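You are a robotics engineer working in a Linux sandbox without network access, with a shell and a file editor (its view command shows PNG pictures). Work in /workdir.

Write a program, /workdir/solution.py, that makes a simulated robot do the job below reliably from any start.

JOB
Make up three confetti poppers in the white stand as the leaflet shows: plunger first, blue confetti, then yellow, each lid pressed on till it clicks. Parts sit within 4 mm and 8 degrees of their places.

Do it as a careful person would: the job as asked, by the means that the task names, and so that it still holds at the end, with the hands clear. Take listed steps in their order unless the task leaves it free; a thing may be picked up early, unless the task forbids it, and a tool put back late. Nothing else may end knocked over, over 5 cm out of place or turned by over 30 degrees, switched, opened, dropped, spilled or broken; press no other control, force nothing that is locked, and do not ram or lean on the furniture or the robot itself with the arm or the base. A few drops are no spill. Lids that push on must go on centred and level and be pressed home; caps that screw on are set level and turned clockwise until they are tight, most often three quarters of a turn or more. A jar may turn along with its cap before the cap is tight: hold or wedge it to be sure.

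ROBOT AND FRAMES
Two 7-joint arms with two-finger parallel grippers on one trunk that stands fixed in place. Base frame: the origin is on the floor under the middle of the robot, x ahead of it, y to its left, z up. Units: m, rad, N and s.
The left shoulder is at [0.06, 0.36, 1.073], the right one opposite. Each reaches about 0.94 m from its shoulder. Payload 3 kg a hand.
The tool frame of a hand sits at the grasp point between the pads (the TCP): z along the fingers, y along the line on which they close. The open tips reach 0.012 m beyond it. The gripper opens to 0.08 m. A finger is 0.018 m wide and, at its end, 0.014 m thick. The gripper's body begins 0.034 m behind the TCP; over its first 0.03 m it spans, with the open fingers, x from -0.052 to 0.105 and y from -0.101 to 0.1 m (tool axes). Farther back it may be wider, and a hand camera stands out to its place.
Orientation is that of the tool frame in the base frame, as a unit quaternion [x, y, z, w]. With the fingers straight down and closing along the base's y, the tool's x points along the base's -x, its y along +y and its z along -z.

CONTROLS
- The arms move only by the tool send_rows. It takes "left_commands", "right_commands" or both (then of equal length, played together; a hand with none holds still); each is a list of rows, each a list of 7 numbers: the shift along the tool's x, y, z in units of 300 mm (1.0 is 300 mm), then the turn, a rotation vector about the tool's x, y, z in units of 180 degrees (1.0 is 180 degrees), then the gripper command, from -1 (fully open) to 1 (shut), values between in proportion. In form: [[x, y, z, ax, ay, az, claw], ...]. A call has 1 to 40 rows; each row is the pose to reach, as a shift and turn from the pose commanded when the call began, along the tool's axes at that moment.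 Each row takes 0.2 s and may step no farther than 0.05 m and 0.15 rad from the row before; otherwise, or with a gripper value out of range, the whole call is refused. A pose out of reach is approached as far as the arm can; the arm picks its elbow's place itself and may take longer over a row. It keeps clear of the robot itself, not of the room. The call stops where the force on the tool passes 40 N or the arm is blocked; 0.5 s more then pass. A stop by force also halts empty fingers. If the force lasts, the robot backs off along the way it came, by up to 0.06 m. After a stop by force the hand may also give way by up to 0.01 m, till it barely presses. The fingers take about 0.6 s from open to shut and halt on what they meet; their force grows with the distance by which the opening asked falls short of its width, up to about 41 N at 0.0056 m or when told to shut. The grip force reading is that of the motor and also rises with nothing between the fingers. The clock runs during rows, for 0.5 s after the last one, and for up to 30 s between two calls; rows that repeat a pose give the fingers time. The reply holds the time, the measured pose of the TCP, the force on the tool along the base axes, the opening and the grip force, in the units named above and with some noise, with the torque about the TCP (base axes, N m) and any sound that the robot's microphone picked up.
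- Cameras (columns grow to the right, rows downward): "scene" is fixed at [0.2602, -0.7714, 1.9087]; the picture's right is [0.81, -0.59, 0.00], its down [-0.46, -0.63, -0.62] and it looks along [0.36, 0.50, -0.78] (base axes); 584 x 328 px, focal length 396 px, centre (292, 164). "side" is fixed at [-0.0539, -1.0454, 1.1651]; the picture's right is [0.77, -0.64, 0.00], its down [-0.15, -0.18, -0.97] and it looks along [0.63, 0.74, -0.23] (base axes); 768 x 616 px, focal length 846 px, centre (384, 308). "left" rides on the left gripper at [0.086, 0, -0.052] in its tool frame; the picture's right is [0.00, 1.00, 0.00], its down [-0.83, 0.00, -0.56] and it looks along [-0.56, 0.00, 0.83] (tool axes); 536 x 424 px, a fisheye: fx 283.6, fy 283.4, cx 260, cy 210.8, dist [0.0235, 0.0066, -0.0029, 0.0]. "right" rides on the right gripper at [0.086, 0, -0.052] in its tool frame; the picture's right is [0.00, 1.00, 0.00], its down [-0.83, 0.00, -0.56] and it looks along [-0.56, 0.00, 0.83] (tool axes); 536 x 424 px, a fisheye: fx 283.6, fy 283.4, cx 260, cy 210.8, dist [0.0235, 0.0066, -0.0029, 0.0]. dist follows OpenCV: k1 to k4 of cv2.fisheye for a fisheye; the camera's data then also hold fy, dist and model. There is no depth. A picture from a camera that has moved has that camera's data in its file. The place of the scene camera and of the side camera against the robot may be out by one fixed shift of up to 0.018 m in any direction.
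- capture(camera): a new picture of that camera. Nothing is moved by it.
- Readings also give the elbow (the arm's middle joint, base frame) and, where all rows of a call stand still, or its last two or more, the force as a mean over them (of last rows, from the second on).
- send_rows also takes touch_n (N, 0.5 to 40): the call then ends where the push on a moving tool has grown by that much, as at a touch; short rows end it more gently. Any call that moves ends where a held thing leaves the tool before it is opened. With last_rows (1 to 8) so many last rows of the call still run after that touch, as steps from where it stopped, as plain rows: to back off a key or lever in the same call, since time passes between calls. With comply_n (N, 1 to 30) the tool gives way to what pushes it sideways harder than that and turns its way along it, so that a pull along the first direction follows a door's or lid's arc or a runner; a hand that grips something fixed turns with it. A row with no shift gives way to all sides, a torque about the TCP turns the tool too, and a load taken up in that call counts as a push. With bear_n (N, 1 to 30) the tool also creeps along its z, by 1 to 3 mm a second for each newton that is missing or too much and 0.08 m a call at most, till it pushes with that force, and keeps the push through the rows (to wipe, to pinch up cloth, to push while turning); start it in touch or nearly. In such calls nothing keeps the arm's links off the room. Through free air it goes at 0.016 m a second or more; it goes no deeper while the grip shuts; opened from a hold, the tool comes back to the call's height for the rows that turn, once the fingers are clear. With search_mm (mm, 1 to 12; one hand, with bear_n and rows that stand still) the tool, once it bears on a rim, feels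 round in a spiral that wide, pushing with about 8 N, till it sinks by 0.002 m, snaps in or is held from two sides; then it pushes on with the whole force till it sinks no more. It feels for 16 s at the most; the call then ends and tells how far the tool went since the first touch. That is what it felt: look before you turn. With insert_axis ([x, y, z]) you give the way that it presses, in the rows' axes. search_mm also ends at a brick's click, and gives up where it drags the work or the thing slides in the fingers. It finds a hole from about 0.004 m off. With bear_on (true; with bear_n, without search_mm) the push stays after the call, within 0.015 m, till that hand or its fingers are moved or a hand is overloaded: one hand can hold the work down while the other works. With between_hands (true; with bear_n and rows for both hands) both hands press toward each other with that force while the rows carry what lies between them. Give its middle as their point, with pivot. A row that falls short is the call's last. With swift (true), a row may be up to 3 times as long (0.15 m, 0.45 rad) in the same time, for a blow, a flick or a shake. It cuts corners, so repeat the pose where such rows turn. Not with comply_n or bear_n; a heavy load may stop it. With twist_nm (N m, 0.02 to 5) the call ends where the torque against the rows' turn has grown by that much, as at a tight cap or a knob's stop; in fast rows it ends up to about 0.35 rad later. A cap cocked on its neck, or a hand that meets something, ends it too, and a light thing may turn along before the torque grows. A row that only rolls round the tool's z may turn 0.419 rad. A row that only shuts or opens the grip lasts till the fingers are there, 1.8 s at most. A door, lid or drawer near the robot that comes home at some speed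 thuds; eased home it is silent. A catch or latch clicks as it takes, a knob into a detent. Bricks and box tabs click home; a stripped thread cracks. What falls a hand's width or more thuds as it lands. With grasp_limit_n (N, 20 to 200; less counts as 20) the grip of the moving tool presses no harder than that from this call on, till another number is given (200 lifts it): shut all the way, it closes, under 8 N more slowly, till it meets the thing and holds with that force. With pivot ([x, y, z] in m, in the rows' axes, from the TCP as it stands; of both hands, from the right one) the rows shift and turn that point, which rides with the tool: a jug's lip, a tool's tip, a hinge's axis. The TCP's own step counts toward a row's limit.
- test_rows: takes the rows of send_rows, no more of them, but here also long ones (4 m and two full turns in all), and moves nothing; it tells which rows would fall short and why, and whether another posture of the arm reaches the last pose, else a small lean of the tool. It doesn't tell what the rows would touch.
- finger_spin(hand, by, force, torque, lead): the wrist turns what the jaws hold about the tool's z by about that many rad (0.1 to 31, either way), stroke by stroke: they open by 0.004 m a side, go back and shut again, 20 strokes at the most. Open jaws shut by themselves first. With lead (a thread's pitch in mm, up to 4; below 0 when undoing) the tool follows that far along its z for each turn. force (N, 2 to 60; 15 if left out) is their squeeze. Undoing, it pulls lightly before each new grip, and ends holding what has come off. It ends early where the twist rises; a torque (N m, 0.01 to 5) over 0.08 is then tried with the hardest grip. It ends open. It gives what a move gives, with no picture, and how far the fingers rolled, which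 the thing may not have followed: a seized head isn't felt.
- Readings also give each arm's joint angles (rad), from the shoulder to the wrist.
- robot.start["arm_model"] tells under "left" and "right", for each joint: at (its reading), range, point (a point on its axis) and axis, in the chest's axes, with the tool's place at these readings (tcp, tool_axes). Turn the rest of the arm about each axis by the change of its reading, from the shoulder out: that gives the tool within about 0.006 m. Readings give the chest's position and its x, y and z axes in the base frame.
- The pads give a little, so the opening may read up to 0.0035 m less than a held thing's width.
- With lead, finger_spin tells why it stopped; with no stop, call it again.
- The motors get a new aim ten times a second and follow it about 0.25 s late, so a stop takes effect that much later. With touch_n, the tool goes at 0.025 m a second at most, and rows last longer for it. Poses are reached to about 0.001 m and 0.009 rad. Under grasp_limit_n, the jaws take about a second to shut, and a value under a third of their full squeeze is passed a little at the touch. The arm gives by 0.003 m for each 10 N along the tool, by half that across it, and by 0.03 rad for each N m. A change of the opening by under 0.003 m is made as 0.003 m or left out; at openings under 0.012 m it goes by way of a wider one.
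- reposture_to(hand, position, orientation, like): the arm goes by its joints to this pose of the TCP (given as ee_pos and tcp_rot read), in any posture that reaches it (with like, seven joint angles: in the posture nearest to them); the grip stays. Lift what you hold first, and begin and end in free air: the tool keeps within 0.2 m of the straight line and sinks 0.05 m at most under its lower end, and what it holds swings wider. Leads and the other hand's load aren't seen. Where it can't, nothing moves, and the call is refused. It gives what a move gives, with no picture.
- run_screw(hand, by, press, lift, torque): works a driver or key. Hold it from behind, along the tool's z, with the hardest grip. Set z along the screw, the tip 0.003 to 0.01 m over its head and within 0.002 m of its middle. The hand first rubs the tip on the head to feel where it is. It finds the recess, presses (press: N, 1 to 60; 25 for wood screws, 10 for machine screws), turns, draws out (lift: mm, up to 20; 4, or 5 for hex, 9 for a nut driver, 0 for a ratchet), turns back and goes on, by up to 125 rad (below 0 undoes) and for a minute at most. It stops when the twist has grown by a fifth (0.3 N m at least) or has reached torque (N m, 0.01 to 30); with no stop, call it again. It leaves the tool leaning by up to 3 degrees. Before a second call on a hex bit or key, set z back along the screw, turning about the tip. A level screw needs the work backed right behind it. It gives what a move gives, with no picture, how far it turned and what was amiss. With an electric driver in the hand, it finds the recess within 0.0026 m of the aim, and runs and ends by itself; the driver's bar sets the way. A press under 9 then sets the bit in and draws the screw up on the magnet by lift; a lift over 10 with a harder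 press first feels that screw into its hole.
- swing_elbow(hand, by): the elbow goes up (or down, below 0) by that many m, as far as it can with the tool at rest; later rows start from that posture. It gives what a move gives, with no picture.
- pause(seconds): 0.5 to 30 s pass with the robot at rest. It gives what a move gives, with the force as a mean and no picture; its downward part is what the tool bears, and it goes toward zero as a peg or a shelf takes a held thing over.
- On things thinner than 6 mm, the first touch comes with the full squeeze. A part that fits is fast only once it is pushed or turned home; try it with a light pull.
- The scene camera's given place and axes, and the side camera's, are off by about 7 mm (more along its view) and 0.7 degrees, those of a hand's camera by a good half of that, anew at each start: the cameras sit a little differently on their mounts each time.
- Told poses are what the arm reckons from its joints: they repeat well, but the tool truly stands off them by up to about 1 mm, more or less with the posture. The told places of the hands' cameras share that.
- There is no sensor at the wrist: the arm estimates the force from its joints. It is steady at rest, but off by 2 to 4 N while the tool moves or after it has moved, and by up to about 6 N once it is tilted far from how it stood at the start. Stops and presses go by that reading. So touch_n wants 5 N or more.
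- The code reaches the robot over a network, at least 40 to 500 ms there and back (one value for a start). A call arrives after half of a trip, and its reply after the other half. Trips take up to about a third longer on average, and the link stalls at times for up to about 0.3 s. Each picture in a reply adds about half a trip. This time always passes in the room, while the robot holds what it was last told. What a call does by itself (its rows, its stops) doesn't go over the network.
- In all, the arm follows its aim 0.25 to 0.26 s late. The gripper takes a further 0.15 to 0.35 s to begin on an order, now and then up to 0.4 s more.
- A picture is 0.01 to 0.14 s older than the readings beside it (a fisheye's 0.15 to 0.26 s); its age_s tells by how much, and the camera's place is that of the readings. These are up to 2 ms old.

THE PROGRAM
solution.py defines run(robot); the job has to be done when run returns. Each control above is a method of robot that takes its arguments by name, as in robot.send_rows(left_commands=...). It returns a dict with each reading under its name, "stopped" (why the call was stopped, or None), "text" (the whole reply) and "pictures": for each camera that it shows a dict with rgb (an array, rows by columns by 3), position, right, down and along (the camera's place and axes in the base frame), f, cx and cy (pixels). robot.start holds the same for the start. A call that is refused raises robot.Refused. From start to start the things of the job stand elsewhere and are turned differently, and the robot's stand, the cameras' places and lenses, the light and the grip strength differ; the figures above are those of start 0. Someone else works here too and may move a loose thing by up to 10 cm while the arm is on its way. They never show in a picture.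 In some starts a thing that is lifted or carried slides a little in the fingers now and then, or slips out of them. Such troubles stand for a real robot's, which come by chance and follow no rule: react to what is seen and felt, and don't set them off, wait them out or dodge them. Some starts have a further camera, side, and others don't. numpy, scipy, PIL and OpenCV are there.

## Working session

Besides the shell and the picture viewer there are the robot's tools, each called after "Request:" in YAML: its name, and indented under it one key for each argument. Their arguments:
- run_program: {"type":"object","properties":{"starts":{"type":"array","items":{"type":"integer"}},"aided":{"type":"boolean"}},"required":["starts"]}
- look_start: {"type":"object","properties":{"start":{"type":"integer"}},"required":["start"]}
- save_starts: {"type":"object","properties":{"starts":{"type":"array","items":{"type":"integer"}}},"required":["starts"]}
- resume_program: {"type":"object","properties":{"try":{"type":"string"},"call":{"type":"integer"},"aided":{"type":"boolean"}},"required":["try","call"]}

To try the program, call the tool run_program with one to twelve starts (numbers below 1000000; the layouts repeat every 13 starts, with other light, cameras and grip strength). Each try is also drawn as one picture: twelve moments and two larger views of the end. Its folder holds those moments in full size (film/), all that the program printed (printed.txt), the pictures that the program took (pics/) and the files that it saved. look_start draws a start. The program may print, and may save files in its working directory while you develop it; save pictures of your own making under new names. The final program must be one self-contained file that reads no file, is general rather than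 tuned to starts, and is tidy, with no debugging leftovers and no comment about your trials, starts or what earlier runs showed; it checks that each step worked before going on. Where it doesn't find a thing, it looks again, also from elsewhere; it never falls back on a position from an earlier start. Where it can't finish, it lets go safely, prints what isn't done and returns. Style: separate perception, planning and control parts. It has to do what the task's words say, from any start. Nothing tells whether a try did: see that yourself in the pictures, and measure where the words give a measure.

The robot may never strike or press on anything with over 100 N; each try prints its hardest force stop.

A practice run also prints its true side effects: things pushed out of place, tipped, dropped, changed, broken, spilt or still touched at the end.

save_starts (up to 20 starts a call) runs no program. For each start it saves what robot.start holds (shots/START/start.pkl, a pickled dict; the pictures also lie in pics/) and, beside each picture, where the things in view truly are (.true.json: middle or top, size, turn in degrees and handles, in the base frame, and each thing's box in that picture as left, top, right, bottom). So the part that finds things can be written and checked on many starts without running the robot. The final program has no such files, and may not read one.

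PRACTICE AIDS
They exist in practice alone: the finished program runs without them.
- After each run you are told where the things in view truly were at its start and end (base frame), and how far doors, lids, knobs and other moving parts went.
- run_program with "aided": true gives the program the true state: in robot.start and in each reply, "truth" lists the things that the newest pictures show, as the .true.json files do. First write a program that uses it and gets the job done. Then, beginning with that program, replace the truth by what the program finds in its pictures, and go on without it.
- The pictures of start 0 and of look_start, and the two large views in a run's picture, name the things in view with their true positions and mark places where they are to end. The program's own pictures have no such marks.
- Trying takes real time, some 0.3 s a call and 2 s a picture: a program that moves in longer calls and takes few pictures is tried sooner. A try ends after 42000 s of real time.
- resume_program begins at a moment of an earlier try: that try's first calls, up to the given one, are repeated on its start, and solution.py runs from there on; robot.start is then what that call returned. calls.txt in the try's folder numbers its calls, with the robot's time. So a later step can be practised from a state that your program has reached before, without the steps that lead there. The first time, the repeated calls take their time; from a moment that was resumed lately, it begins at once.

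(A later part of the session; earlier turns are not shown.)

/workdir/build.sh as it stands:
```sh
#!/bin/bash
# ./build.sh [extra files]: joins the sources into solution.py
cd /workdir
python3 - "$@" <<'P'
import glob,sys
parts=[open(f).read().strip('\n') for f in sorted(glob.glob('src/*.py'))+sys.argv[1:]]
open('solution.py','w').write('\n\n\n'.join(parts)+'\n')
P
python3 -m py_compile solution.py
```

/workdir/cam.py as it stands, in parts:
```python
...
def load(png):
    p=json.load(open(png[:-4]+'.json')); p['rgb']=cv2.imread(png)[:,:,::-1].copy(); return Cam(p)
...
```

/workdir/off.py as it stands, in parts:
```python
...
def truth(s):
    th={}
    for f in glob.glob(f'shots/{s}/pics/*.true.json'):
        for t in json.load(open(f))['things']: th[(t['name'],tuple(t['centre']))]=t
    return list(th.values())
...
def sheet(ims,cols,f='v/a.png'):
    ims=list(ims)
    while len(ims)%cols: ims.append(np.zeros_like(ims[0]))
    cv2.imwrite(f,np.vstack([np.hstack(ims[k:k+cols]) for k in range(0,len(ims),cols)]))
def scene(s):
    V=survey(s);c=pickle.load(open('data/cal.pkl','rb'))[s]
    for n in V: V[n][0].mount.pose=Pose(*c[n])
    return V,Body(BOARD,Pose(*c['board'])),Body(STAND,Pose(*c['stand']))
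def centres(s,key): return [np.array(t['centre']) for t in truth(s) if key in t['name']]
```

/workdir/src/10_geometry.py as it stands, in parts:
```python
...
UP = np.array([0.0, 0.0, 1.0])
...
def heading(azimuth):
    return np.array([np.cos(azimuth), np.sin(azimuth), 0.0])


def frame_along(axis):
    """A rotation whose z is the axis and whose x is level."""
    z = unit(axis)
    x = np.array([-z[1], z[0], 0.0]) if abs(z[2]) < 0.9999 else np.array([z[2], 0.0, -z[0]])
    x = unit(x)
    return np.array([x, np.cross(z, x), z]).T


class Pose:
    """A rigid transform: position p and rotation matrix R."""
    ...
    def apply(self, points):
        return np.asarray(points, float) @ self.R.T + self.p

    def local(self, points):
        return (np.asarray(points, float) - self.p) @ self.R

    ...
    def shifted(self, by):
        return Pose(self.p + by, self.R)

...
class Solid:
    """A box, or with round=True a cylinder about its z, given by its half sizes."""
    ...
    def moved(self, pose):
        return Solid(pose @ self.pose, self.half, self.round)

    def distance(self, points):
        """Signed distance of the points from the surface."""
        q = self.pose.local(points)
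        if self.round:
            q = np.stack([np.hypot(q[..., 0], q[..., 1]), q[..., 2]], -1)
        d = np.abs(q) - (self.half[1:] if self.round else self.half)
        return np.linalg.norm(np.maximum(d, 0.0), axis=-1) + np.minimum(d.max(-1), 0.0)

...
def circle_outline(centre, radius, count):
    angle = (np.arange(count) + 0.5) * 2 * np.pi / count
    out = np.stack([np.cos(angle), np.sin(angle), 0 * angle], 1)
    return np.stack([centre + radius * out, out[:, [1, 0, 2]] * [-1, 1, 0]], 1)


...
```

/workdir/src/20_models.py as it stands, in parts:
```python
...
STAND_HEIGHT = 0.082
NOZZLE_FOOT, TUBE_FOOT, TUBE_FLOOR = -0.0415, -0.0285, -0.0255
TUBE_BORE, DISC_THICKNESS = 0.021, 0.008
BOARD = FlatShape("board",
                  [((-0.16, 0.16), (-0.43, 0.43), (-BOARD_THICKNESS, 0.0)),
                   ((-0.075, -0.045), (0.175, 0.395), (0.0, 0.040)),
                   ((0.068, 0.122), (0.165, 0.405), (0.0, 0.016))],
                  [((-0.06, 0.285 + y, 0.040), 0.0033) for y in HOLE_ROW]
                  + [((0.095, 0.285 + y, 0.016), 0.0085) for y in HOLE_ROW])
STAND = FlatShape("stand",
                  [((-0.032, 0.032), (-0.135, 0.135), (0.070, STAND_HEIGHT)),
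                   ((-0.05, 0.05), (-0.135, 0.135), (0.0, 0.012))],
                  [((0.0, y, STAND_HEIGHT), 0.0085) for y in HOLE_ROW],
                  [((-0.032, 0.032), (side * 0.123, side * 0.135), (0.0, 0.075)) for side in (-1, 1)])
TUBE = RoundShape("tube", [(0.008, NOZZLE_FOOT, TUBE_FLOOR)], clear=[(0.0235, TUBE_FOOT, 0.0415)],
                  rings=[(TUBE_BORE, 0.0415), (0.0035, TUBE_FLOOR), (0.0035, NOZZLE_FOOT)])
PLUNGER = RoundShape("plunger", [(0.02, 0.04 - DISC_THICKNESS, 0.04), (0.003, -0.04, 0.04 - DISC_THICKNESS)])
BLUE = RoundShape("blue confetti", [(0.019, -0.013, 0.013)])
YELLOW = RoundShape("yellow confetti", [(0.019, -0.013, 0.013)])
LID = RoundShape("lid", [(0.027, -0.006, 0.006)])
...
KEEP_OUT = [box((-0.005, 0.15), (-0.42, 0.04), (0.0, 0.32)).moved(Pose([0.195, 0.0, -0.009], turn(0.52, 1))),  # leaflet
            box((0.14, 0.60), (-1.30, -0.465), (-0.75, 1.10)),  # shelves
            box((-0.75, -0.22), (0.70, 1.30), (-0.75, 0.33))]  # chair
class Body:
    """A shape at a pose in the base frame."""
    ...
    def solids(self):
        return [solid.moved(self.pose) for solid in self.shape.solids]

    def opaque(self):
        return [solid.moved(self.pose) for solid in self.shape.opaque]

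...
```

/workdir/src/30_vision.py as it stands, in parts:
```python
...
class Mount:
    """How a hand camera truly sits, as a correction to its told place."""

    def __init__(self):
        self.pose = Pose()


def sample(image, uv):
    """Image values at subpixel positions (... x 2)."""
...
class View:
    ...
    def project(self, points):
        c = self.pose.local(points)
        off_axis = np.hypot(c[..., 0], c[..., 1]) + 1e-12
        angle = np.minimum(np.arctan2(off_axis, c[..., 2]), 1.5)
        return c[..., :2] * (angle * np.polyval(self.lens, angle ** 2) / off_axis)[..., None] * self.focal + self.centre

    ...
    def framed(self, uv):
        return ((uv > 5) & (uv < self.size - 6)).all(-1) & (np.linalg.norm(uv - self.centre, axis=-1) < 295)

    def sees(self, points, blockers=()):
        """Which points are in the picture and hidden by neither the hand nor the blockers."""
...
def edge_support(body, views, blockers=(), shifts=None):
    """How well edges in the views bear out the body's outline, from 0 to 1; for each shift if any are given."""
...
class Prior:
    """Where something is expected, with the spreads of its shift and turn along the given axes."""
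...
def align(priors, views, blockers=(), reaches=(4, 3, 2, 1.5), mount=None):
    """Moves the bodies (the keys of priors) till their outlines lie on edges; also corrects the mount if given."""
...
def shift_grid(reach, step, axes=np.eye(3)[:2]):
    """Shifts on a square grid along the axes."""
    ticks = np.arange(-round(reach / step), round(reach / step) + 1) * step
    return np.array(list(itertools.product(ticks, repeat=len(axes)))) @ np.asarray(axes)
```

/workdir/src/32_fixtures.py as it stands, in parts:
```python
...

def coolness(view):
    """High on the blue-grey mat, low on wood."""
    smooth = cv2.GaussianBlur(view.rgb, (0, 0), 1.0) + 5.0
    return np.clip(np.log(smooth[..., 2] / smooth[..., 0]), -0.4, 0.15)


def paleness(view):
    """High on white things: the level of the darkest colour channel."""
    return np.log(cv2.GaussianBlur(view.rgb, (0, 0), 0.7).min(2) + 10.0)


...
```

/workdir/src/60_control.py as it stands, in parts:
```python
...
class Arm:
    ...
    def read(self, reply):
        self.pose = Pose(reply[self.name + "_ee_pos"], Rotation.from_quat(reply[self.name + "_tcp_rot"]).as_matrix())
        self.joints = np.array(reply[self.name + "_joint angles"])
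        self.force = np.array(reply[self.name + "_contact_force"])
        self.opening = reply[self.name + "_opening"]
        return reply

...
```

```bash
cd /workdir && cat > src/34_parts.py <<'E'
# ---------------------------------------------------------------- perception: loose parts

TINTS = {BLUE: (0.88, 0.0), YELLOW: (-1.15, 0.39), LID: (-0.31, -0.38)}
SEARCH_AREA = ((-0.21, 0.24), (-0.47, 0.72))
CELL = 0.004


def likeness(view, shape):
    """Per pixel, from 0 to 1, how much it has the colour of the shape; white counts only in small patches."""
    key = shape if shape in TINTS else "white"
    if key not in view.cache:
        red, green, blue = np.moveaxis(np.log(cv2.GaussianBlur(view.rgb, (0, 0), 0.7) + 8.0), -1, 0)
        tint = np.dstack([blue - red, 1.5 * (green - (red + blue) / 2)])
        if shape in TINTS:
            like = 4.0 - 10.0 * np.linalg.norm(tint - np.multiply(TINTS[shape], (1.0, 1.5)), axis=2)
        else:
            pale = paleness(view)
            like = (pale - cv2.medianBlur((pale * 40).astype(np.uint8), 61) / 40.0 - 0.04) / 0.22
            like = np.minimum(like, 4.0 - 10.0 * np.linalg.norm(tint + [0.07, 0.0], axis=2))
        view.cache[key] = np.clip(like, 0.0, 1.0).astype(np.float32)
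    return view.cache[key]


def consensus(points, shape, views, blockers):
    """For each point, how far the views that see it agree that it has the shape's colour."""
    values = np.zeros((len(views), len(points)), np.float32)
    for value, view in zip(values, views):
        uv = view.project(points)
        value[:] = sample(likeness(view, shape), uv) * view.framed(uv)
    likely = np.flatnonzero(values.sum(0) > 0.9)
    seen = np.array([view.sees(points[likely], blockers) for view in views])
    agreed = np.zeros(len(points), np.float32)
    agreed[likely] = (values[:, likely] * seen).sum(0) / np.maximum(seen.sum(0), 2.5)
    return agreed


class Volume:
    """The consensus on a colour over a grid in the board's frame."""

    def __init__(self, shape, views, board, fixtures, area, top):
        ticks = [np.arange(a, b, CELL) for a, b in (*area, (-0.006, top))]
        grid = board.pose.apply(np.stack(np.meshgrid(*ticks, indexing="ij"), -1))
        self.points, self.frame = grid.reshape(-1, 3), Pose(grid[0, 0, 0], board.pose.R)
        self.flat = consensus(self.points, shape, views, fixtures)
        self.values = self.flat.reshape(grid.shape[:3])
        self.erase(fixtures + [solid.moved(board.pose) for solid in KEEP_OUT], 0.002)

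    def erase(self, solids, margin):
        for solid in solids:
            filled = np.flatnonzero(self.flat)
            self.flat[filled[solid.distance(self.points[filled]) < margin]] = 0.0

    def at(self, points):
        return ndimage.map_coordinates(self.values, np.moveaxis(self.frame.local(points) / CELL, -1, 0), order=1)

    def peaks(self, size, count):
        """The middles of the densest blobs of about that size."""
        smooth = ndimage.gaussian_filter(self.values ** 2, size / CELL, mode="constant")
        tops = np.flatnonzero((smooth == ndimage.maximum_filter(smooth, 5)) & (smooth > 0.03))
        return self.points[tops[np.argsort(-smooth.ravel()[tops])[:count]]]


def directions(tilts, spacing):
    """Unit vectors at these tilts from the vertical, all round; in degrees."""
    rings = [(np.radians(tilt), max(1, round(360 * np.sin(np.radians(tilt)) / spacing))) for tilt in tilts]
    return np.array([np.sin(tilt) * heading(2 * np.pi * k / count) + np.cos(tilt) * UP
                     for tilt, count in rings for k in range(count)])


def free_prior(body, shift=0.01, twist=0.2):
    """For a round part, whose turn about its own axis can't be seen."""
    return Prior(body.pose, shift, [twist, twist, 1e-3], body.pose.R)


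def best_fit(candidates, views, blockers, shifts, keep=2):
    """The candidate body that, shifted and aligned, the edges bear out best, with that support."""
    ranked = []
    for body in candidates:
        support = edge_support(body, views, blockers, shifts)
        ranked.append((support.max(), Body(body.shape, body.pose.shifted(shifts[support.argmax()]))))
    fits = []
    for _, body in sorted(ranked, key=lambda item: -item[0])[:keep]:
        align({body: free_prior(body)}, views, blockers, (5, 4, 3, 2, 2))
        fits.append((edge_support(body, views, blockers), body))
    return max(fits, key=lambda item: item[0])


def coloured_guesses(shape, volume, seed):
    return [Body(shape, Pose(seed, frame_along(axis))) for axis in directions((0, 22, 90), 30)]


def plunger_guesses(shape, volume, seed):
    """Plungers with the disc near the seed and the stem along the white that leads away from it."""
    axes = directions(range(0, 181, 6), 6)
    centres = seed + shift_grid(0.008, 0.008, np.eye(3))
    stem = volume.at(centres[:, None, None] - axes[:, None] * np.linspace(0.015, 0.07, 8)[:, None]).mean(2)
    guesses = []
    for k in np.argsort(-stem.ravel())[:60]:
        centre, axis = centres[k // len(axes)], axes[k % len(axes)]
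        pose = Pose(centre - (shape.top - DISC_THICKNESS / 2) * axis, frame_along(axis))
        disc = volume.at(pose.apply(circle_outline((shape.top - DISC_THICKNESS / 2) * UP, 0.015, 12)[:, 0])).mean()
        guesses.append((stem.ravel()[k] * disc, Body(shape, pose)))
    return [body for merit, body in sorted(guesses, key=lambda item: -item[0])[:3] if merit > 0.1]


def tube_guesses(shape, volume, seed):
    """Tubes with the white nozzle at the seed."""
    nozzle = (NOZZLE_FOOT + TUBE_FLOOR) / 2
    return [Body(shape, Pose(seed - nozzle * axis, frame_along(axis))) for axis in directions((0, 90), 8)]


SEARCHES = {PLUNGER: (plunger_guesses, 0.006, 0.085, 0.40), TUBE: (tube_guesses, 0.004, 0.035, 0.30),
            BLUE: (coloured_guesses, 0.011, 0.035, 0.30), YELLOW: (coloured_guesses, 0.011, 0.035, 0.30),
            LID: (coloured_guesses, 0.014, 0.025, 0.30)}


def find_parts(shape, count, views, board, others, area=SEARCH_AREA):
    """Up to count parts of the shape, apart from the bodies that are known already."""
    guesses, size, top, least = SEARCHES[shape]
    blockers = [solid for body in [board] + others for solid in body.opaque()]
    volume = Volume(shape, views, board, blockers, area, top)
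    volume.erase([solid for body in others for solid in body.solids()], 0.004)
    shifts = shift_grid(0.004, 0.002, np.eye(3))
    fits = []
    for seed in volume.peaks(size, 2 * count + 2):
        candidates = guesses(shape, volume, seed)
        if candidates:
            fits.append(best_fit(candidates, [v for v in views if v.sees(seed[None])[0]], blockers, shifts))
    found = []
    for support, body in sorted(fits, key=lambda item: -item[0]):
        body.support = support
        if all(np.linalg.norm(body.pose.p - other.pose.p) > 0.02 for other in found):
            found.append(body)
    return found
E
./build.sh; cat > t_det.py <<'E'
from off import *
KEY={PLUNGER:'plunger',TUBE:'tube',BLUE:'blue',YELLOW:'yellow',LID:'lid'}
res={}
for s in map(int,sys.argv[1:]):
    V,b,st=scene(s);known=[st]
    for shape in (BLUE,YELLOW,LID,PLUNGER,TUBE):
        t=time.time()
        vs=V['right']+V['left'][-1:] if shape in TINTS else V['left']
        f=find_parts(shape,3,vs,b,known);T=[x for x in truth(s) if KEY[shape] in x['name']];o=''
        for x in f[:4]:
            k=min(T,key=lambda k:np.linalg.norm(k['centre']-x.pose.p));e=np.linalg.norm(k['centre']-x.pose.p)*1e3
            tilt=np.degrees(np.arccos(abs(x.pose.axis[2])))
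            o+=f' [{x.support:.2f} {e:.1f} {tilt-min(k["tilt"],180-k["tilt"]):.0f}]'
        known+=f[:3]
        print(s,KEY[shape][:4],o,f'{time.time()-t:.1f}s',flush=True)
    pickle.dump([(KEY[x.shape],x.pose.p,x.pose.R) for x in known[1:]],open(f'data/parts{s}.pkl','wb'))
E
export OMP_NUM_THREADS=1 OPENBLAS_NUM_THREADS=1; python3 t_det.py 0 1 > /tmp/a & python3 t_det.py 2 3 > /tmp/b; wait; cat /tmp/a /tmp/b
```

```text
0 blue  [0.75 2.3 2] [0.71 4.0 4] [0.62 3.6 1] 1.2s
0 yell  [0.78 2.3 2] [0.77 2.8 2] [0.71 3.2 3] [0.19 80.7 9] 1.3s
0 lid  [0.90 2.6 0] [0.89 3.0 1] [0.73 3.2 1] 1.0s
0 plun  [0.67 1.2 0] [0.64 1.2 0] [0.58 0.9 0] [0.27 253.5 18] 6.0s
0 tube  [0.48 1.0 0] [0.41 0.9 -0] [0.24 490.6 86] [0.18 390.4 85] 10.4s
1 blue  [0.77 2.0 2] [0.74 2.7 2] [0.72 1.4 2] 1.1s
1 yell  [0.80 2.4 1] [0.80 1.6 0] [0.79 1.7 1] [0.20 98.2 5] 1.3s
1 lid  [0.88 2.1 1] [0.88 2.3 1] [0.74 3.2 1] 1.0s
1 plun  [0.67 1.3 -0] [0.64 1.6 0] [0.62 0.5 0] [0.29 428.9 13] 6.4s
1 tube  [0.58 1.2 0] [0.21 146.7 84] [0.19 354.4 86] [0.19 334.9 85] 10.5s
2 blue  [0.73 2.1 3] [0.68 2.1 3] [0.62 1.5 3] 1.2s
2 yell  [0.78 1.3 1] [0.78 1.5 1] [0.57 1.6 2] 1.1s
2 lid  [0.87 1.5 1] [0.87 1.6 1] [0.82 1.5 1] 1.1s
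2 plun  [0.70 0.8 1] [0.66 0.9 -0] [0.62 0.9 -1] [0.29 278.8 -7] 6.1s
2 tube  [0.53 0.5 0] [0.48 0.6 0] [0.24 612.4 89] [0.19 403.4 89] 10.7s
3 blue  [0.75 1.8 1] [0.72 1.3 1] [0.71 3.3 0] 1.1s
3 yell  [0.79 1.4 2] [0.76 2.4 5] [0.74 3.1 6] [0.24 203.9 85] 1.5s
3 lid  [0.89 1.7 0] [0.87 2.9 1] [0.84 4.1 1] 1.0s
3 plun  [0.72 0.6 0] [0.71 0.8 -0] [0.66 1.0 -0] [0.27 364.1 -32] 7.0s
3 tube  [0.47 0.6 -0] [0.27 353.0 86] [0.22 105.3 90] [0.16 277.6 89] 11.3s
```

```bash
cd /workdir && export OMP_NUM_THREADS=1; python3 - <<'E'
from off import *
for s in (0,3):
    V,b,st=scene(s)
    P=pickle.load(open(f'data/parts{s}.pkl','rb'))
    print(s,b.pose.p,st.pose.p)
    for k,p,R in P[:9]:
        c=min(centres(s,k),key=lambda c:np.linalg.norm(c-p));print(k,c,np.round((p-c)*1e3,1))
s=1
V,b,st=scene(s);vs=V['left']
ims=[]
for c in centres(s,'tube'):
    n=c-[0,0,0.0335]
    print(c,[round(float(sample(likeness(v,TUBE),v.project(n[None]))[0]),2) if v.sees(n[None],b.opaque()+st.opaque())[0] else None for v in vs])
    for v in vs:
        u=v.project(n)
        ims.append(cv2.resize(cv2.getRectSubPix(v.rgb[:,:,::-1].astype(np.uint8),(80,80),tuple(map(float,u))),None,fx=2.5,fy=2.5))
    for v in vs:
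        u=v.project(n)
        ims.append(cv2.resize(cv2.getRectSubPix(np.dstack([(likeness(v,TUBE)*255).astype(np.uint8)]*3),(80,80),tuple(map(float,u))),None,fx=2.5,fy=2.5))
sheet(ims,8)
E
```

```text
0 [ 0.7486 -0.0305  0.7487] [ 0.7989 -0.0307  0.7488]
blue [ 0.85  -0.23   0.762] [-1.4 -1.3 -1.2]
blue [ 0.725 -0.442  0.762] [-2.1 -2.9 -1.8]
blue [ 0.81  -0.467  0.76 ] [-1.3 -3.1 -1.1]
yellow [ 0.765 -0.23   0.762] [-1.6 -1.2 -1.2]
yellow [ 0.85  -0.315  0.762] [-1.3 -1.9 -1.5]
yellow [ 0.885 -0.426  0.762] [-1.6 -2.5 -1.2]
lid [ 0.675 -0.23   0.755] [-2.3 -1.1 -0.7]
lid [ 0.675 -0.315  0.755] [-2.3 -1.4 -1.2]
lid [ 0.593 -0.445  0.753] [-2.5 -1.6 -1.3]
3 [0.7511 0.0204 0.7488] [0.8006 0.0204 0.7491]
blue [ 0.765 -0.265  0.762] [-1.2 -0.2 -1.3]
blue [ 0.85  -0.18   0.762] [-0.4 -0.5 -1.2]
blue [ 0.75  -0.406  0.762] [-2.5 -1.2 -1.8]
yellow [ 0.765 -0.18   0.762] [-0.3  0.  -1.3]
yellow [ 0.85  -0.265  0.762] [-0.1 -1.3 -2.1]
yellow [ 0.85  -0.35   0.762] [-0.5 -1.8 -2.5]
lid [ 0.675 -0.18   0.755] [-1.5  0.1 -0.8]
lid [ 0.675 -0.265  0.755] [-1.9  0.5 -2.2]
lid [ 0.643 -0.385  0.755] [-2.9 -0.6 -2.9]
[0.759 0.28  0.79 ] [1.0, 0.11, 1.0, 1.0, 0.94, 1.0, 0.0, 1.0]
[0.626 0.321 0.79 ] [0.08, 0.19, 0.0, 1.0, 0.65, None, 0.8, None]
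[0.638 0.066 0.79 ] [0.0, None, None, 0.0, 0.07, 0.0, 0.34, 0.21]
```

View /workdir/v/a.png

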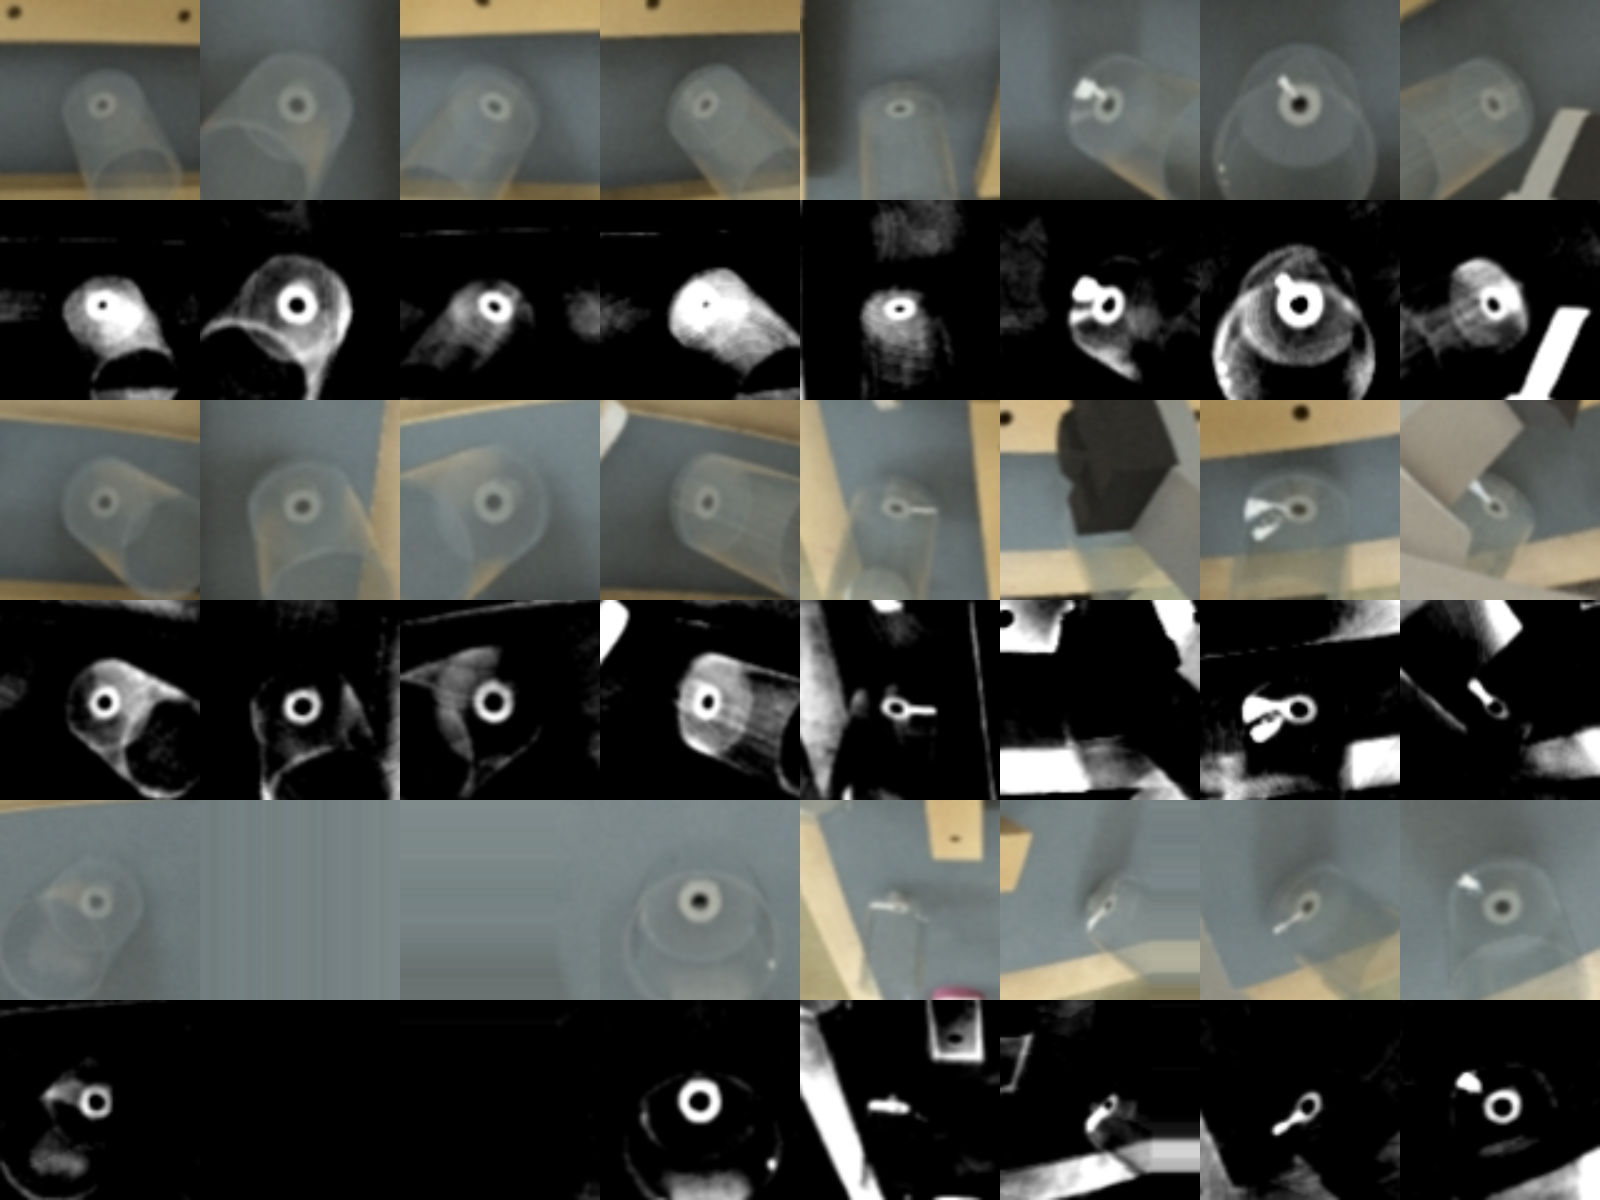

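```bash
cd /workdir && python3 - <<'E'
s=open('src/34_parts.py').read()
a=s.index('def likeness');b=s.index('def consensus')
s=s[:a]+'''def likeness(view, shape):
    """Per pixel, from 0 to 1, how much it looks like the shape: its tint, or white in a patch of the right size."""
    if shape not in view.cache:
        red, green, blue = np.moveaxis(np.log(cv2.GaussianBlur(view.rgb, (0, 0), 0.7) + 8.0), -1, 0)
        tint = np.dstack([blue - red, green - (red + blue) / 2]) - TINTS.get(shape, WHITE_TINT)
        like = np.clip(4.0 - 10.0 * np.linalg.norm(tint * [1.0, 1.5], axis=2), 0.0, 1.0)
        if shape not in TINTS:
            pale = paleness(view)
            window, contrast = (61, 0.22) if shape is PLUNGER else (27, 0.10)
            around = cv2.medianBlur((pale * 45).astype(np.uint8), window) / 45.0
            like = np.clip((pale - around - 0.04) / contrast, 0.0, like)
        if shape is TUBE:
            like = cv2.morphologyEx(like, cv2.MORPH_CLOSE, np.ones((9, 9), np.uint8))
        view.cache[shape] = like.astype(np.float32)
    return view.cache[shape]


'''+s[b:]
s=s.replace("SEARCH_AREA =","WHITE_TINT = (-0.07, 0.0)\nSEARCH_AREA =")
s=s.replace("(smooth > 0.03)","(smooth > 0.02)")
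open('src/34_parts.py','w').write(s)
E
./build.sh; export OMP_NUM_THREADS=1; python3 - <<'E'
from off import *
for s in range(13):
    V,b,st=scene(s);vs=V['left'];bl=b.opaque()+st.opaque()
    vol=Volume(TUBE,vs,b,bl,SEARCH_AREA,0.035)
    for c in centres(s,'plunger'): vol.erase([Solid(Pose(c),[.001]*3)],0.0)
    pk=vol.peaks(0.003,40);o=''
    for t in truth(s):
        if 'tube' in t['name']:
            c=np.array(t['centre']);d=np.linalg.norm(pk-(c-[0,0,.0335]),axis=1) if t['tilt']<5 else np.abs(np.linalg.norm(pk-c,axis=1)-.035)+np.abs(pk[:,2]-c[2])
            k=np.flatnonzero(d<0.012)
            o+=f" | {t['tilt']} rank {k[:1]} {np.round((pk[k[0]]-c)*1e3) if len(k) else ''}"
    print(s,len(pk),o)
E
```

```text
0 40  | 90 rank [1] [ -1. -35.   4.] | 0 rank [5] [ -2.   0. -30.] | 0 rank [4] [  2.  -4. -31.]
1 40  | 0 rank [0] [  1.  -2. -31.] | 0 rank [4] [  2.   1. -27.] | 0 rank [3] [ -3.  -0. -27.]
2 40  | 0 rank [1] [  0.   0. -32.] | 0 rank [0] [  0.  -0. -31.] | 0 rank [4] [  0.   2. -28.]
3 40  | 90 rank [1] [ -8. -32.   4.] | 0 rank [3] [  1.   1. -27.] | 0 rank [0] [  0.   2. -27.]
4 40  | 90 rank [1] [36.  7.  3.] | 0 rank [0] [ -2.  -1. -31.] | 0 rank [3] [  1.   2. -27.]
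5 40  | 90 rank [0] [ -6. -36.   3.] | 0 rank [13] [ -5.   1. -23.] | 0 rank [2] [ -1.  -1. -28.]
6 40  | 0 rank [0] [  2.  -1. -31.] | 0 rank [2] [ -2.   1. -31.] | 0 rank [1] [ -2.  -0. -32.]
7 40  | 0 rank [3] [  0.  -2. -26.] | 0 rank [0] [  2.  -3. -31.] | 0 rank [1] [  1.  -4. -27.]
8 40  | 0 rank [1] [ -0.  -0. -32.] | 90 rank [0] [ -2. -37.   3.] | 0 rank [5] [ -1.  -3. -28.]
9 40  | 90 rank [2] [36.  1.  2.] | 0 rank [1] [ -2.  -1. -32.] | 0 rank [4] [  2.   1. -28.]
10 40  | 90 rank [0] [36. -8.  2.] | 0 rank [5] [ -1.   1. -27.] | 0 rank [1] [  2.  -1. -28.]
11 40  | 0 rank [2] [  1.   0. -30.] | 0 rank [10] [ -2.   0. -30.] | 0 rank [3] [ -1.   0. -31.]
12 40  | 90 rank [1] [36.  5.  2.] | 0 rank [14] [ -1.   1. -23.] | 0 rank [2] [ -1.   2. -28.]
```

```bash
cd /workdir && python3 - <<'E'
s=open('src/34_parts.py').read()
a=s.index('def tube_guesses')
s=s[:a]+'''def tube_guesses(shape, volume, seed):
    """Tubes with the white nozzle at the seed."""
    return [Body(shape, Pose(seed + (0.036 - 0.007 * axis[2]) * axis, frame_along(axis)))
            for axis in directions((0, 90), 8)]


# For each shape: its guesses, the size of its seeds, how high they may lie, and the least support that counts.
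SEARCHES = {PLUNGER: (plunger_guesses, 0.006, 0.085, 0.42), TUBE: (tube_guesses, 0.003, 0.035, 0.31),
            BLUE: (coloured_guesses, 0.011, 0.035, 0.40), YELLOW: (coloured_guesses, 0.011, 0.035, 0.40),
            LID: (coloured_guesses, 0.014, 0.025, 0.40)}


def find_parts(shape, count, views, board, others, area=SEARCH_AREA):
    """Up to count parts of the shape, apart from the bodies that are known already."""
    guesses, size, top, least = SEARCHES[shape]
    blockers = [solid for body in [board] + others for solid in body.opaque()]
    volume = Volume(shape, views, board, blockers, area, top)
    volume.erase([solid for body in others for solid in body.solids()], 0.004)
    shifts = shift_grid(0.005, 0.0025, np.eye(3))
    found = []
    for seed in volume.peaks(size, 6 + 4 * count):
        if len(found) == count or any(solid.distance(seed) < 0.006 for body in found for solid in body.solids()):
            continue
        candidates = guesses(shape, volume, seed)
        if candidates:
            support, body = best_fit(candidates, [v for v in views if v.sees(seed[None])[0]], blockers, shifts)
            body.support = support
            if support > least:
                found.append(body)
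            else: print('   rej', shape.name, round(support, 2))
    return found
'''
open('src/34_parts.py','w').write(s)
E
./build.sh; export OMP_NUM_THREADS=1 OPENBLAS_NUM_THREADS=1; python3 t_det.py 0 1 2 3 4 5 6 > /tmp/a & python3 t_det.py 7 8 9 10 11 12 > /tmp/b; wait; cat /tmp/a /tmp/b | grep -E "plun|tube|rej"; cat /tmp/a /tmp/b | grep -E "blue|yell|lid" | awk '{n=gsub(/\[/,"["); if(n!=3) print}'; cat /tmp/a /tmp/b | grep -E "blue|yell|lid" | grep -oE "\[[^]]*\]" | tr -d '[]' | sort -n | head -4;  cat /tmp/a /tmp/b | grep -E "blue|yell|lid" | grep -oE "\[[^]]*\]" | tr -d '[]' | sort -k2 -n | tail -3;  cat /tmp/a /tmp/b | grep -E "blue|yell|lid" | grep -oE "\[[^]]*\]" | tr -d '[]' | sort -k3 -n | sed -n '1,2p;115,117p'
```

```text
   rej plunger 0.25
   rej plunger 0.17
0 plun  [0.67 1.2 0] [0.64 1.2 0] [0.58 0.9 0] 5.4s
   rej tube 0.25
0 tube  [0.41 0.9 -0] [0.39 1.4 1] [0.48 1.0 0] 7.1s
   rej plunger 0.29
   rej plunger -0.05
1 plun  [0.67 1.3 -0] [0.64 1.6 0] [0.62 0.5 0] 5.3s
   rej tube 0.21
1 tube  [0.58 1.2 0] [0.40 1.1 0] [0.54 0.7 0] 7.3s
   rej plunger 0.2
   rej plunger 0.29
2 plun  [0.66 0.9 -0] [0.70 0.8 1] [0.61 0.9 -0] 5.7s
2 tube  [0.53 0.5 0] [0.48 0.6 0] [0.46 0.6 0] 6.7s
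   rej plunger 0.01
   rej plunger 0.27
3 plun  [0.72 0.6 0] [0.71 0.8 -0] [0.66 1.0 -0] 5.8s
3 tube  [0.42 2.2 1] [0.47 0.6 -0] [0.49 0.4 0] 5.9s
   rej plunger 0.12
   rej plunger 0.12
   rej plunger 0.27
   rej plunger 0.26
   rej plunger 0.28
   rej plunger 0.17
   rej plunger 0.07
   rej plunger 0.1
   rej plunger 0.19
   rej plunger 0.09
   rej plunger 0.14
   rej plunger 0.15
   rej plunger 0.15
   rej plunger 0.14
4 plun  [0.66 0.7 0] [0.65 0.7 1] 7.9s
   rej tube 0.27
4 tube  [0.54 0.7 0] [0.52 0.6 -0] [0.42 1.2 1] 8.3s
   rej plunger 0.15
   rej plunger 0.1
   rej plunger 0.21
   rej plunger 0.18
   rej plunger 0.23
   rej plunger 0.29
   rej plunger 0.16
   rej plunger 0.04
   rej plunger 0.13
   rej plunger 0.14
   rej plunger 0.17
   rej plunger 0.12
   rej plunger 0.11
   rej plunger 0.14
   rej plunger 0.11
   rej plunger 0.22
5 plun  [0.71 1.3 0] [0.66 1.1 1] 8.5s
   rej tube 0.25
   rej tube 0.13
   rej tube 0.25
5 tube  [0.41 1.3 -0] [0.37 1.0 0] [0.44 0.6 0] 8.9s
   rej plunger 0.18
   rej plunger 0.1
   rej plunger 0.3
   rej plunger 0.1
   rej plunger 0.18
   rej plunger 0.09
   rej plunger 0.13
   rej plunger 0.09
   rej plunger 0.06
   rej plunger 0.1
   rej plunger 0.15
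6 plun  [0.62 0.3 0] [0.67 0.5 1] 6.3s
6 tube  [0.45 0.4 0] [0.37 0.8 0] [0.46 0.7 0] 6.6s
   rej plunger 0.14
7 plun  [0.74 1.7 0] [0.73 2.4 0] [0.70 2.5 1] 5.3s
7 tube  [0.52 2.0 0] [0.53 1.9 0] [0.45 1.6 0] 6.9s
   rej plunger 0.21
   rej plunger 0.19
   rej plunger 0.14
   rej plunger 0.08
8 plun  [0.66 1.2 -0] [0.62 1.3 1] [0.55 0.8 1] 6.6s
8 tube  [0.36 1.5 -0] [0.43 0.9 0] [0.32 2.8 0] 7.3s
   rej plunger 0.24
   rej plunger 0.27
   rej plunger 0.14
   rej plunger 0.05
   rej plunger 0.22
   rej plunger 0.25
9 plun  [0.69 1.3 0] [0.63 1.3 -1] [0.70 0.9 1] 6.2s
9 tube  [0.55 0.6 0] [0.58 0.8 -0] [0.46 0.8 0] 6.6s
   rej plunger 0.34
   rej plunger 0.05
   rej plunger 0.24
   rej plunger 0.15
   rej plunger 0.14
   rej plunger 0.1
   rej plunger 0.25
   rej plunger 0.14
   rej plunger 0.07
   rej plunger 0.1
10 plun  [0.73 0.7 0] [0.70 0.9 0] [0.66 0.1 1] 7.3s
10 tube  [0.49 0.8 -0] [0.38 3.3 1] [0.52 0.7 0] 6.3s
   rej plunger 0.14
11 plun  [0.74 1.0 -1] [0.71 0.5 -0] [0.66 0.5 -0] 5.4s
   rej tube 0.18
11 tube  [0.50 0.5 1] [0.42 0.8 0] [0.49 0.1 0] 7.0s
   rej plunger 0.22
12 plun  [0.71 1.0 0] [0.68 0.6 0] [0.68 0.3 1] 5.7s
   rej tube 0.18
   rej tube 0.18
   rej tube 0.27
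12 tube  [0.53 0.5 -0] [0.45 1.2 0] [0.57 0.7 0] 7.9s
0.57 1.5 2
0.62 1.5 3
0.62 3.6 1
0.66 2.3 2
0.88 4.5 1
0.86 4.8 1
0.70 6.9 13
0.71 3.3 0
0.77 2.7 0
0.76 2.5 6
0.73 2.9 8
0.70 6.9 13
```

```bash
cd /workdir && export OMP_NUM_THREADS=1; python3 - <<'E'
from off import *
ims=[]
for s in (4,5,6):
    V,b,st=scene(s);vs=V['left']
    P=[p for k,p,R in pickle.load(open(f'data/parts{s}.pkl','rb')) if k=='plunger']
    for t in truth(s):
        c=np.array(t['centre'])
        if 'plunger' in t['name'] and min(np.linalg.norm(c-p) for p in P)>0.01:
            print(s,t,b.pose.local(c))
            for v in vs:
                u=v.project(c)
                ims.append(cv2.resize(cv2.getRectSubPix(v.rgb[:,:,::-1].astype(np.uint8),(130,130),tuple(map(float,u))),None,fx=1.5,fy=1.5))
            for v in vs:
                u=v.project(c)
                ims.append(cv2.resize(cv2.getRectSubPix(np.dstack([(likeness(v,PLUNGER)*255).astype(np.uint8)]*3),(130,130),tuple(map(float,u))),None,fx=1.5,fy=1.5))
sheet(ims,8)
E
```

```text
4 {'name': 'popper plunger', 'centre': [0.606, 0.281, 0.756], 'size': [0.04, 0.04, 0.081], 'yaw': -100.0, 'tilt': 84, 'foot_top_z': [0.732, 0.781], 'box': [270, 50, 306, 113]} [-0.1442  0.2607  0.0073]
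5 {'name': 'popper plunger', 'centre': [0.72, 0.371, 0.761], 'size': [0.04, 0.04, 0.081], 'yaw': 169.0, 'tilt': 77, 'foot_top_z': [0.729, 0.793], 'box': [366, 190, 396, 207]} [-0.0296  0.3508  0.0129]
6 {'name': 'popper plunger', 'centre': [0.72, 0.335, 0.761], 'size': [0.04, 0.04, 0.081], 'yaw': 16.0, 'tilt': 77, 'foot_top_z': [0.729, 0.793], 'box': [280, 247, 300, 265]} [-0.0297  0.2654  0.0125]
```

View /workdir/v/a.png

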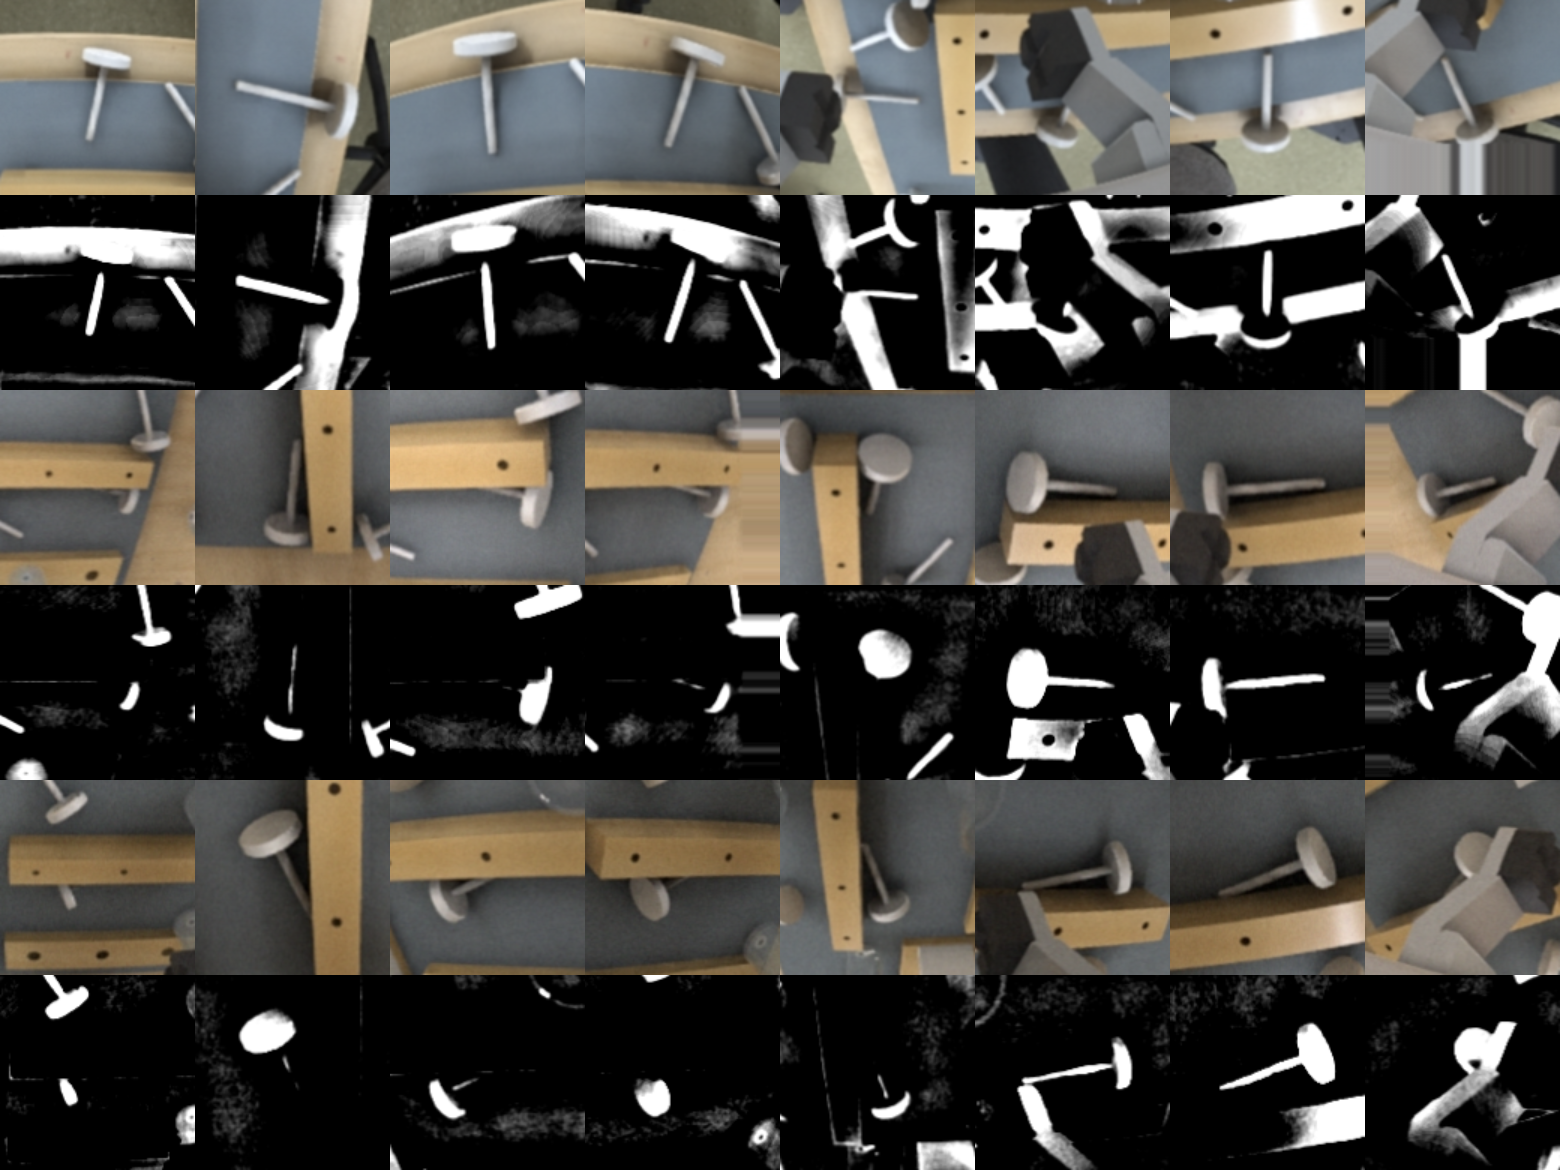

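```bash
cd /workdir && python3 - <<'E'
s=open('src/30_vision.py').read()
s=s.replace('''    """How a hand camera truly sits, as a correction to its told place."""

    def __init__(self):
        self.pose = Pose()
''','''    """How a hand camera truly sits, as a correction to its told place, and the tint that it gives to white."""

    def __init__(self):
        self.pose = Pose()
        self.white = np.zeros(2)
''')
open('src/30_vision.py','w').write(s)
s=open('src/32_fixtures.py').read()
s=s.replace('''def coolness(view):
    """High on the blue-grey mat, low on wood."""
    smooth = cv2.GaussianBlur(view.rgb, (0, 0), 1.0) + 5.0
    return np.clip(np.log(smooth[..., 2] / smooth[..., 0]), -0.4, 0.15)
''','''def tint(view):
    """Per pixel, how much bluer than red and how much greener than purple it is, whatever its brightness."""
    red, green, blue = np.moveaxis(np.log(cv2.GaussianBlur(view.rgb, (0, 0), 0.7) + 8.0), -1, 0)
    return np.dstack([blue - red, green - (red + blue) / 2])


def coolness(view):
    """High on the blue-grey mat, low on wood."""
    return np.clip(tint(view)[..., 0], -0.4, 0.15)
''')
s+='''

def white_of(stand, views):
    """The tint of the stand's top."""
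    points = stand.pose.apply([(x, y, STAND_HEIGHT + 0.001) for x in (-0.02, 0.02) for y in np.linspace(-0.12, 0.12, 9)])
    return np.median(np.concatenate([sample(tint(view), view.project(points))[view.sees(points)] for view in views]), 0)
'''
open('src/32_fixtures.py','w').write(s)
s=open('src/34_parts.py').read()
s=s.replace('''TINTS = {BLUE: (0.88, 0.0), YELLOW: (-1.15, 0.39), LID: (-0.31, -0.38)}
WHITE_TINT = (-0.07, 0.0)
''','''TINTS = {BLUE: (0.95, -0.01), YELLOW: (-1.08, 0.38), LID: (-0.24, -0.39)}
''')
a=s.index('        red, green, blue');b=s.index('        if shape not in TINTS')
s=s[:a]+'''        off = np.linalg.norm((tint(view) - view.mount.white - TINTS.get(shape, 0.0)) * [1.0, 1.5], axis=2)
        like = np.clip((0.4 - off) / 0.1 if shape in TINTS else (0.22 - off) / 0.08, 0.0, 1.0)
'''+s[b:]
s=s.replace("(61, 0.22) if shape is PLUNGER else (27, 0.10)","(61, 0.14) if shape is PLUNGER else (27, 0.10)")
a=s.index('def plunger_guesses');b=s.index('def tube_guesses')
s=s[:a]+'''def plunger_guesses(shape, volume, seed):
    """Plungers with the disc near the seed and the stem along a streak of white that leads away from it."""
    axes = directions(range(0, 181, 6), 6)
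    centres = seed + shift_grid(0.012, 0.006, np.eye(3))
    stem = volume.at(centres[:, None, None] - axes[:, None] * np.linspace(0.022, 0.064, 7)[:, None])
    merit = np.sqrt(stem).mean(2)
    guesses = []
    while len(guesses) < 3 and merit.max() > 0.35:
        i, j = np.unravel_index(merit.argmax(), merit.shape)
        merit[:, axes @ axes[j] > 0.975] = 0.0
        guesses += [Body(shape, Pose(centres[i] - back * axes[j], frame_along(axes[j]))) for back in (0.024, 0.036, 0.048)]
    return guesses


'''+s[b:]
s=s.replace("while len(guesses) < 3 and","while len(guesses) < 9 and").replace("            else: print('   rej', shape.name, round(support, 2))\n","            else: REJ.append((shape.name, round(support, 2)))\n").replace("CELL = 0.004","CELL = 0.004\nREJ = []")
open('src/34_parts.py','w').write(s)
s=open('off.py').read()
s=s.replace("    return V,Body(BOARD","    for n in V: V[n][0].mount.white=white_of(Body(STAND,Pose(*c['stand'])),V[n])\n    return V,Body(BOARD")
open('off.py','w').write(s)
s=open('t_det.py').read()
s=s.replace("flush=True)","len(REJ),max([r[1] for r in REJ]+[0]),flush=True);REJ.clear()")
open('t_det.py','w').write(s)
E
./build.sh; export OMP_NUM_THREADS=1 OPENBLAS_NUM_THREADS=1; python3 t_det.py 0 1 2 3 4 5 6 > /tmp/a & python3 t_det.py 7 8 9 10 11 12 > /tmp/b; wait; cat /tmp/a /tmp/b | grep -E "plun|tube|rej"; cat /tmp/a /tmp/b | grep -E "blue|yell|lid" | awk '{n=gsub(/\[/,"["); if(n!=3) print}'
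```

```text
0 plun  [0.67 1.2 0] [0.58 0.9 1] [0.64 1.2 0] 7.8s 5 0.36
0 tube  [0.41 0.9 -0] [0.39 1.4 1] [0.48 1.0 0] 6.4s 1 0.25
1 plun  [0.64 1.7 0] [0.67 1.3 -0] [0.62 0.5 0] 6.2s 4 0.39
1 tube  [0.58 1.2 0] [0.40 1.1 0] [0.54 0.7 0] 6.6s 1 0.21
2 plun  [0.70 0.8 1] [0.66 0.9 -0] [0.61 0.9 -0] 6.7s 5 0.34
2 tube  [0.53 0.5 0] [0.48 0.6 0] [0.46 0.6 0] 5.6s 0 0
3 plun  [0.72 0.6 0] [0.71 0.8 -0] [0.66 1.0 -0] 6.2s 3 0.4
3 tube  [0.42 2.2 1] [0.47 0.6 -0] [0.49 0.4 0] 5.1s 0 0
4 plun  [0.66 1.0 -1] [0.67 0.7 -0] [0.65 0.7 1] 7.2s 5 0.4
4 tube  [0.54 0.7 0] [0.52 0.6 -0] [0.42 1.2 1] 6.5s 0 0
5 plun  [0.71 1.3 0] [0.62 1.5 -0] [0.66 1.1 1] 6.7s 5 0.31
5 tube  [0.41 1.3 -0] [0.37 1.0 0] [0.44 0.6 0] 8.3s 3 0.27
6 plun  [0.62 0.3 0] [0.67 0.5 1] 9.2s 13 0.29
6 tube  [0.45 0.4 0] [0.46 0.7 0] [0.37 0.8 0] 6.2s 0 0
7 plun  [0.74 1.7 0] [0.73 2.4 0] [0.70 2.5 1] 6.1s 1 0.16
7 tube  [0.52 2.0 0] [0.53 1.9 0] [0.45 1.6 0] 6.4s 0 0
8 plun  [0.66 1.2 -0] [0.62 1.3 1] [0.55 0.9 1] 6.3s 4 0.23
8 tube  [0.36 1.5 -0] [0.43 0.9 0] [0.32 2.8 0] 5.8s 0 0
9 plun  [0.69 1.3 0] [0.63 1.3 -1] [0.70 0.9 1] 8.2s 8 0.28
9 tube  [0.55 0.6 0] [0.58 0.8 -0] [0.46 0.8 0] 5.7s 0 0
10 plun  [0.73 0.7 0] [0.70 0.9 0] [0.66 0.1 1] 6.2s 6 0.33
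10 tube  [0.49 0.8 -0] [0.38 3.3 1] [0.52 0.7 0] 5.6s 0 0
11 plun  [0.74 1.0 -1] [0.71 0.5 -0] [0.66 0.5 -0] 7.0s 4 0.29
11 tube  [0.50 0.5 1] [0.42 0.8 0] [0.49 0.1 0] 6.2s 1 0.18
12 plun  [0.71 1.0 0] [0.68 0.6 0] [0.68 0.3 1] 5.8s 2 0.23
12 tube  [0.53 0.5 -0] [0.45 1.2 0] [0.57 0.7 0] 7.8s 3 0.19
```

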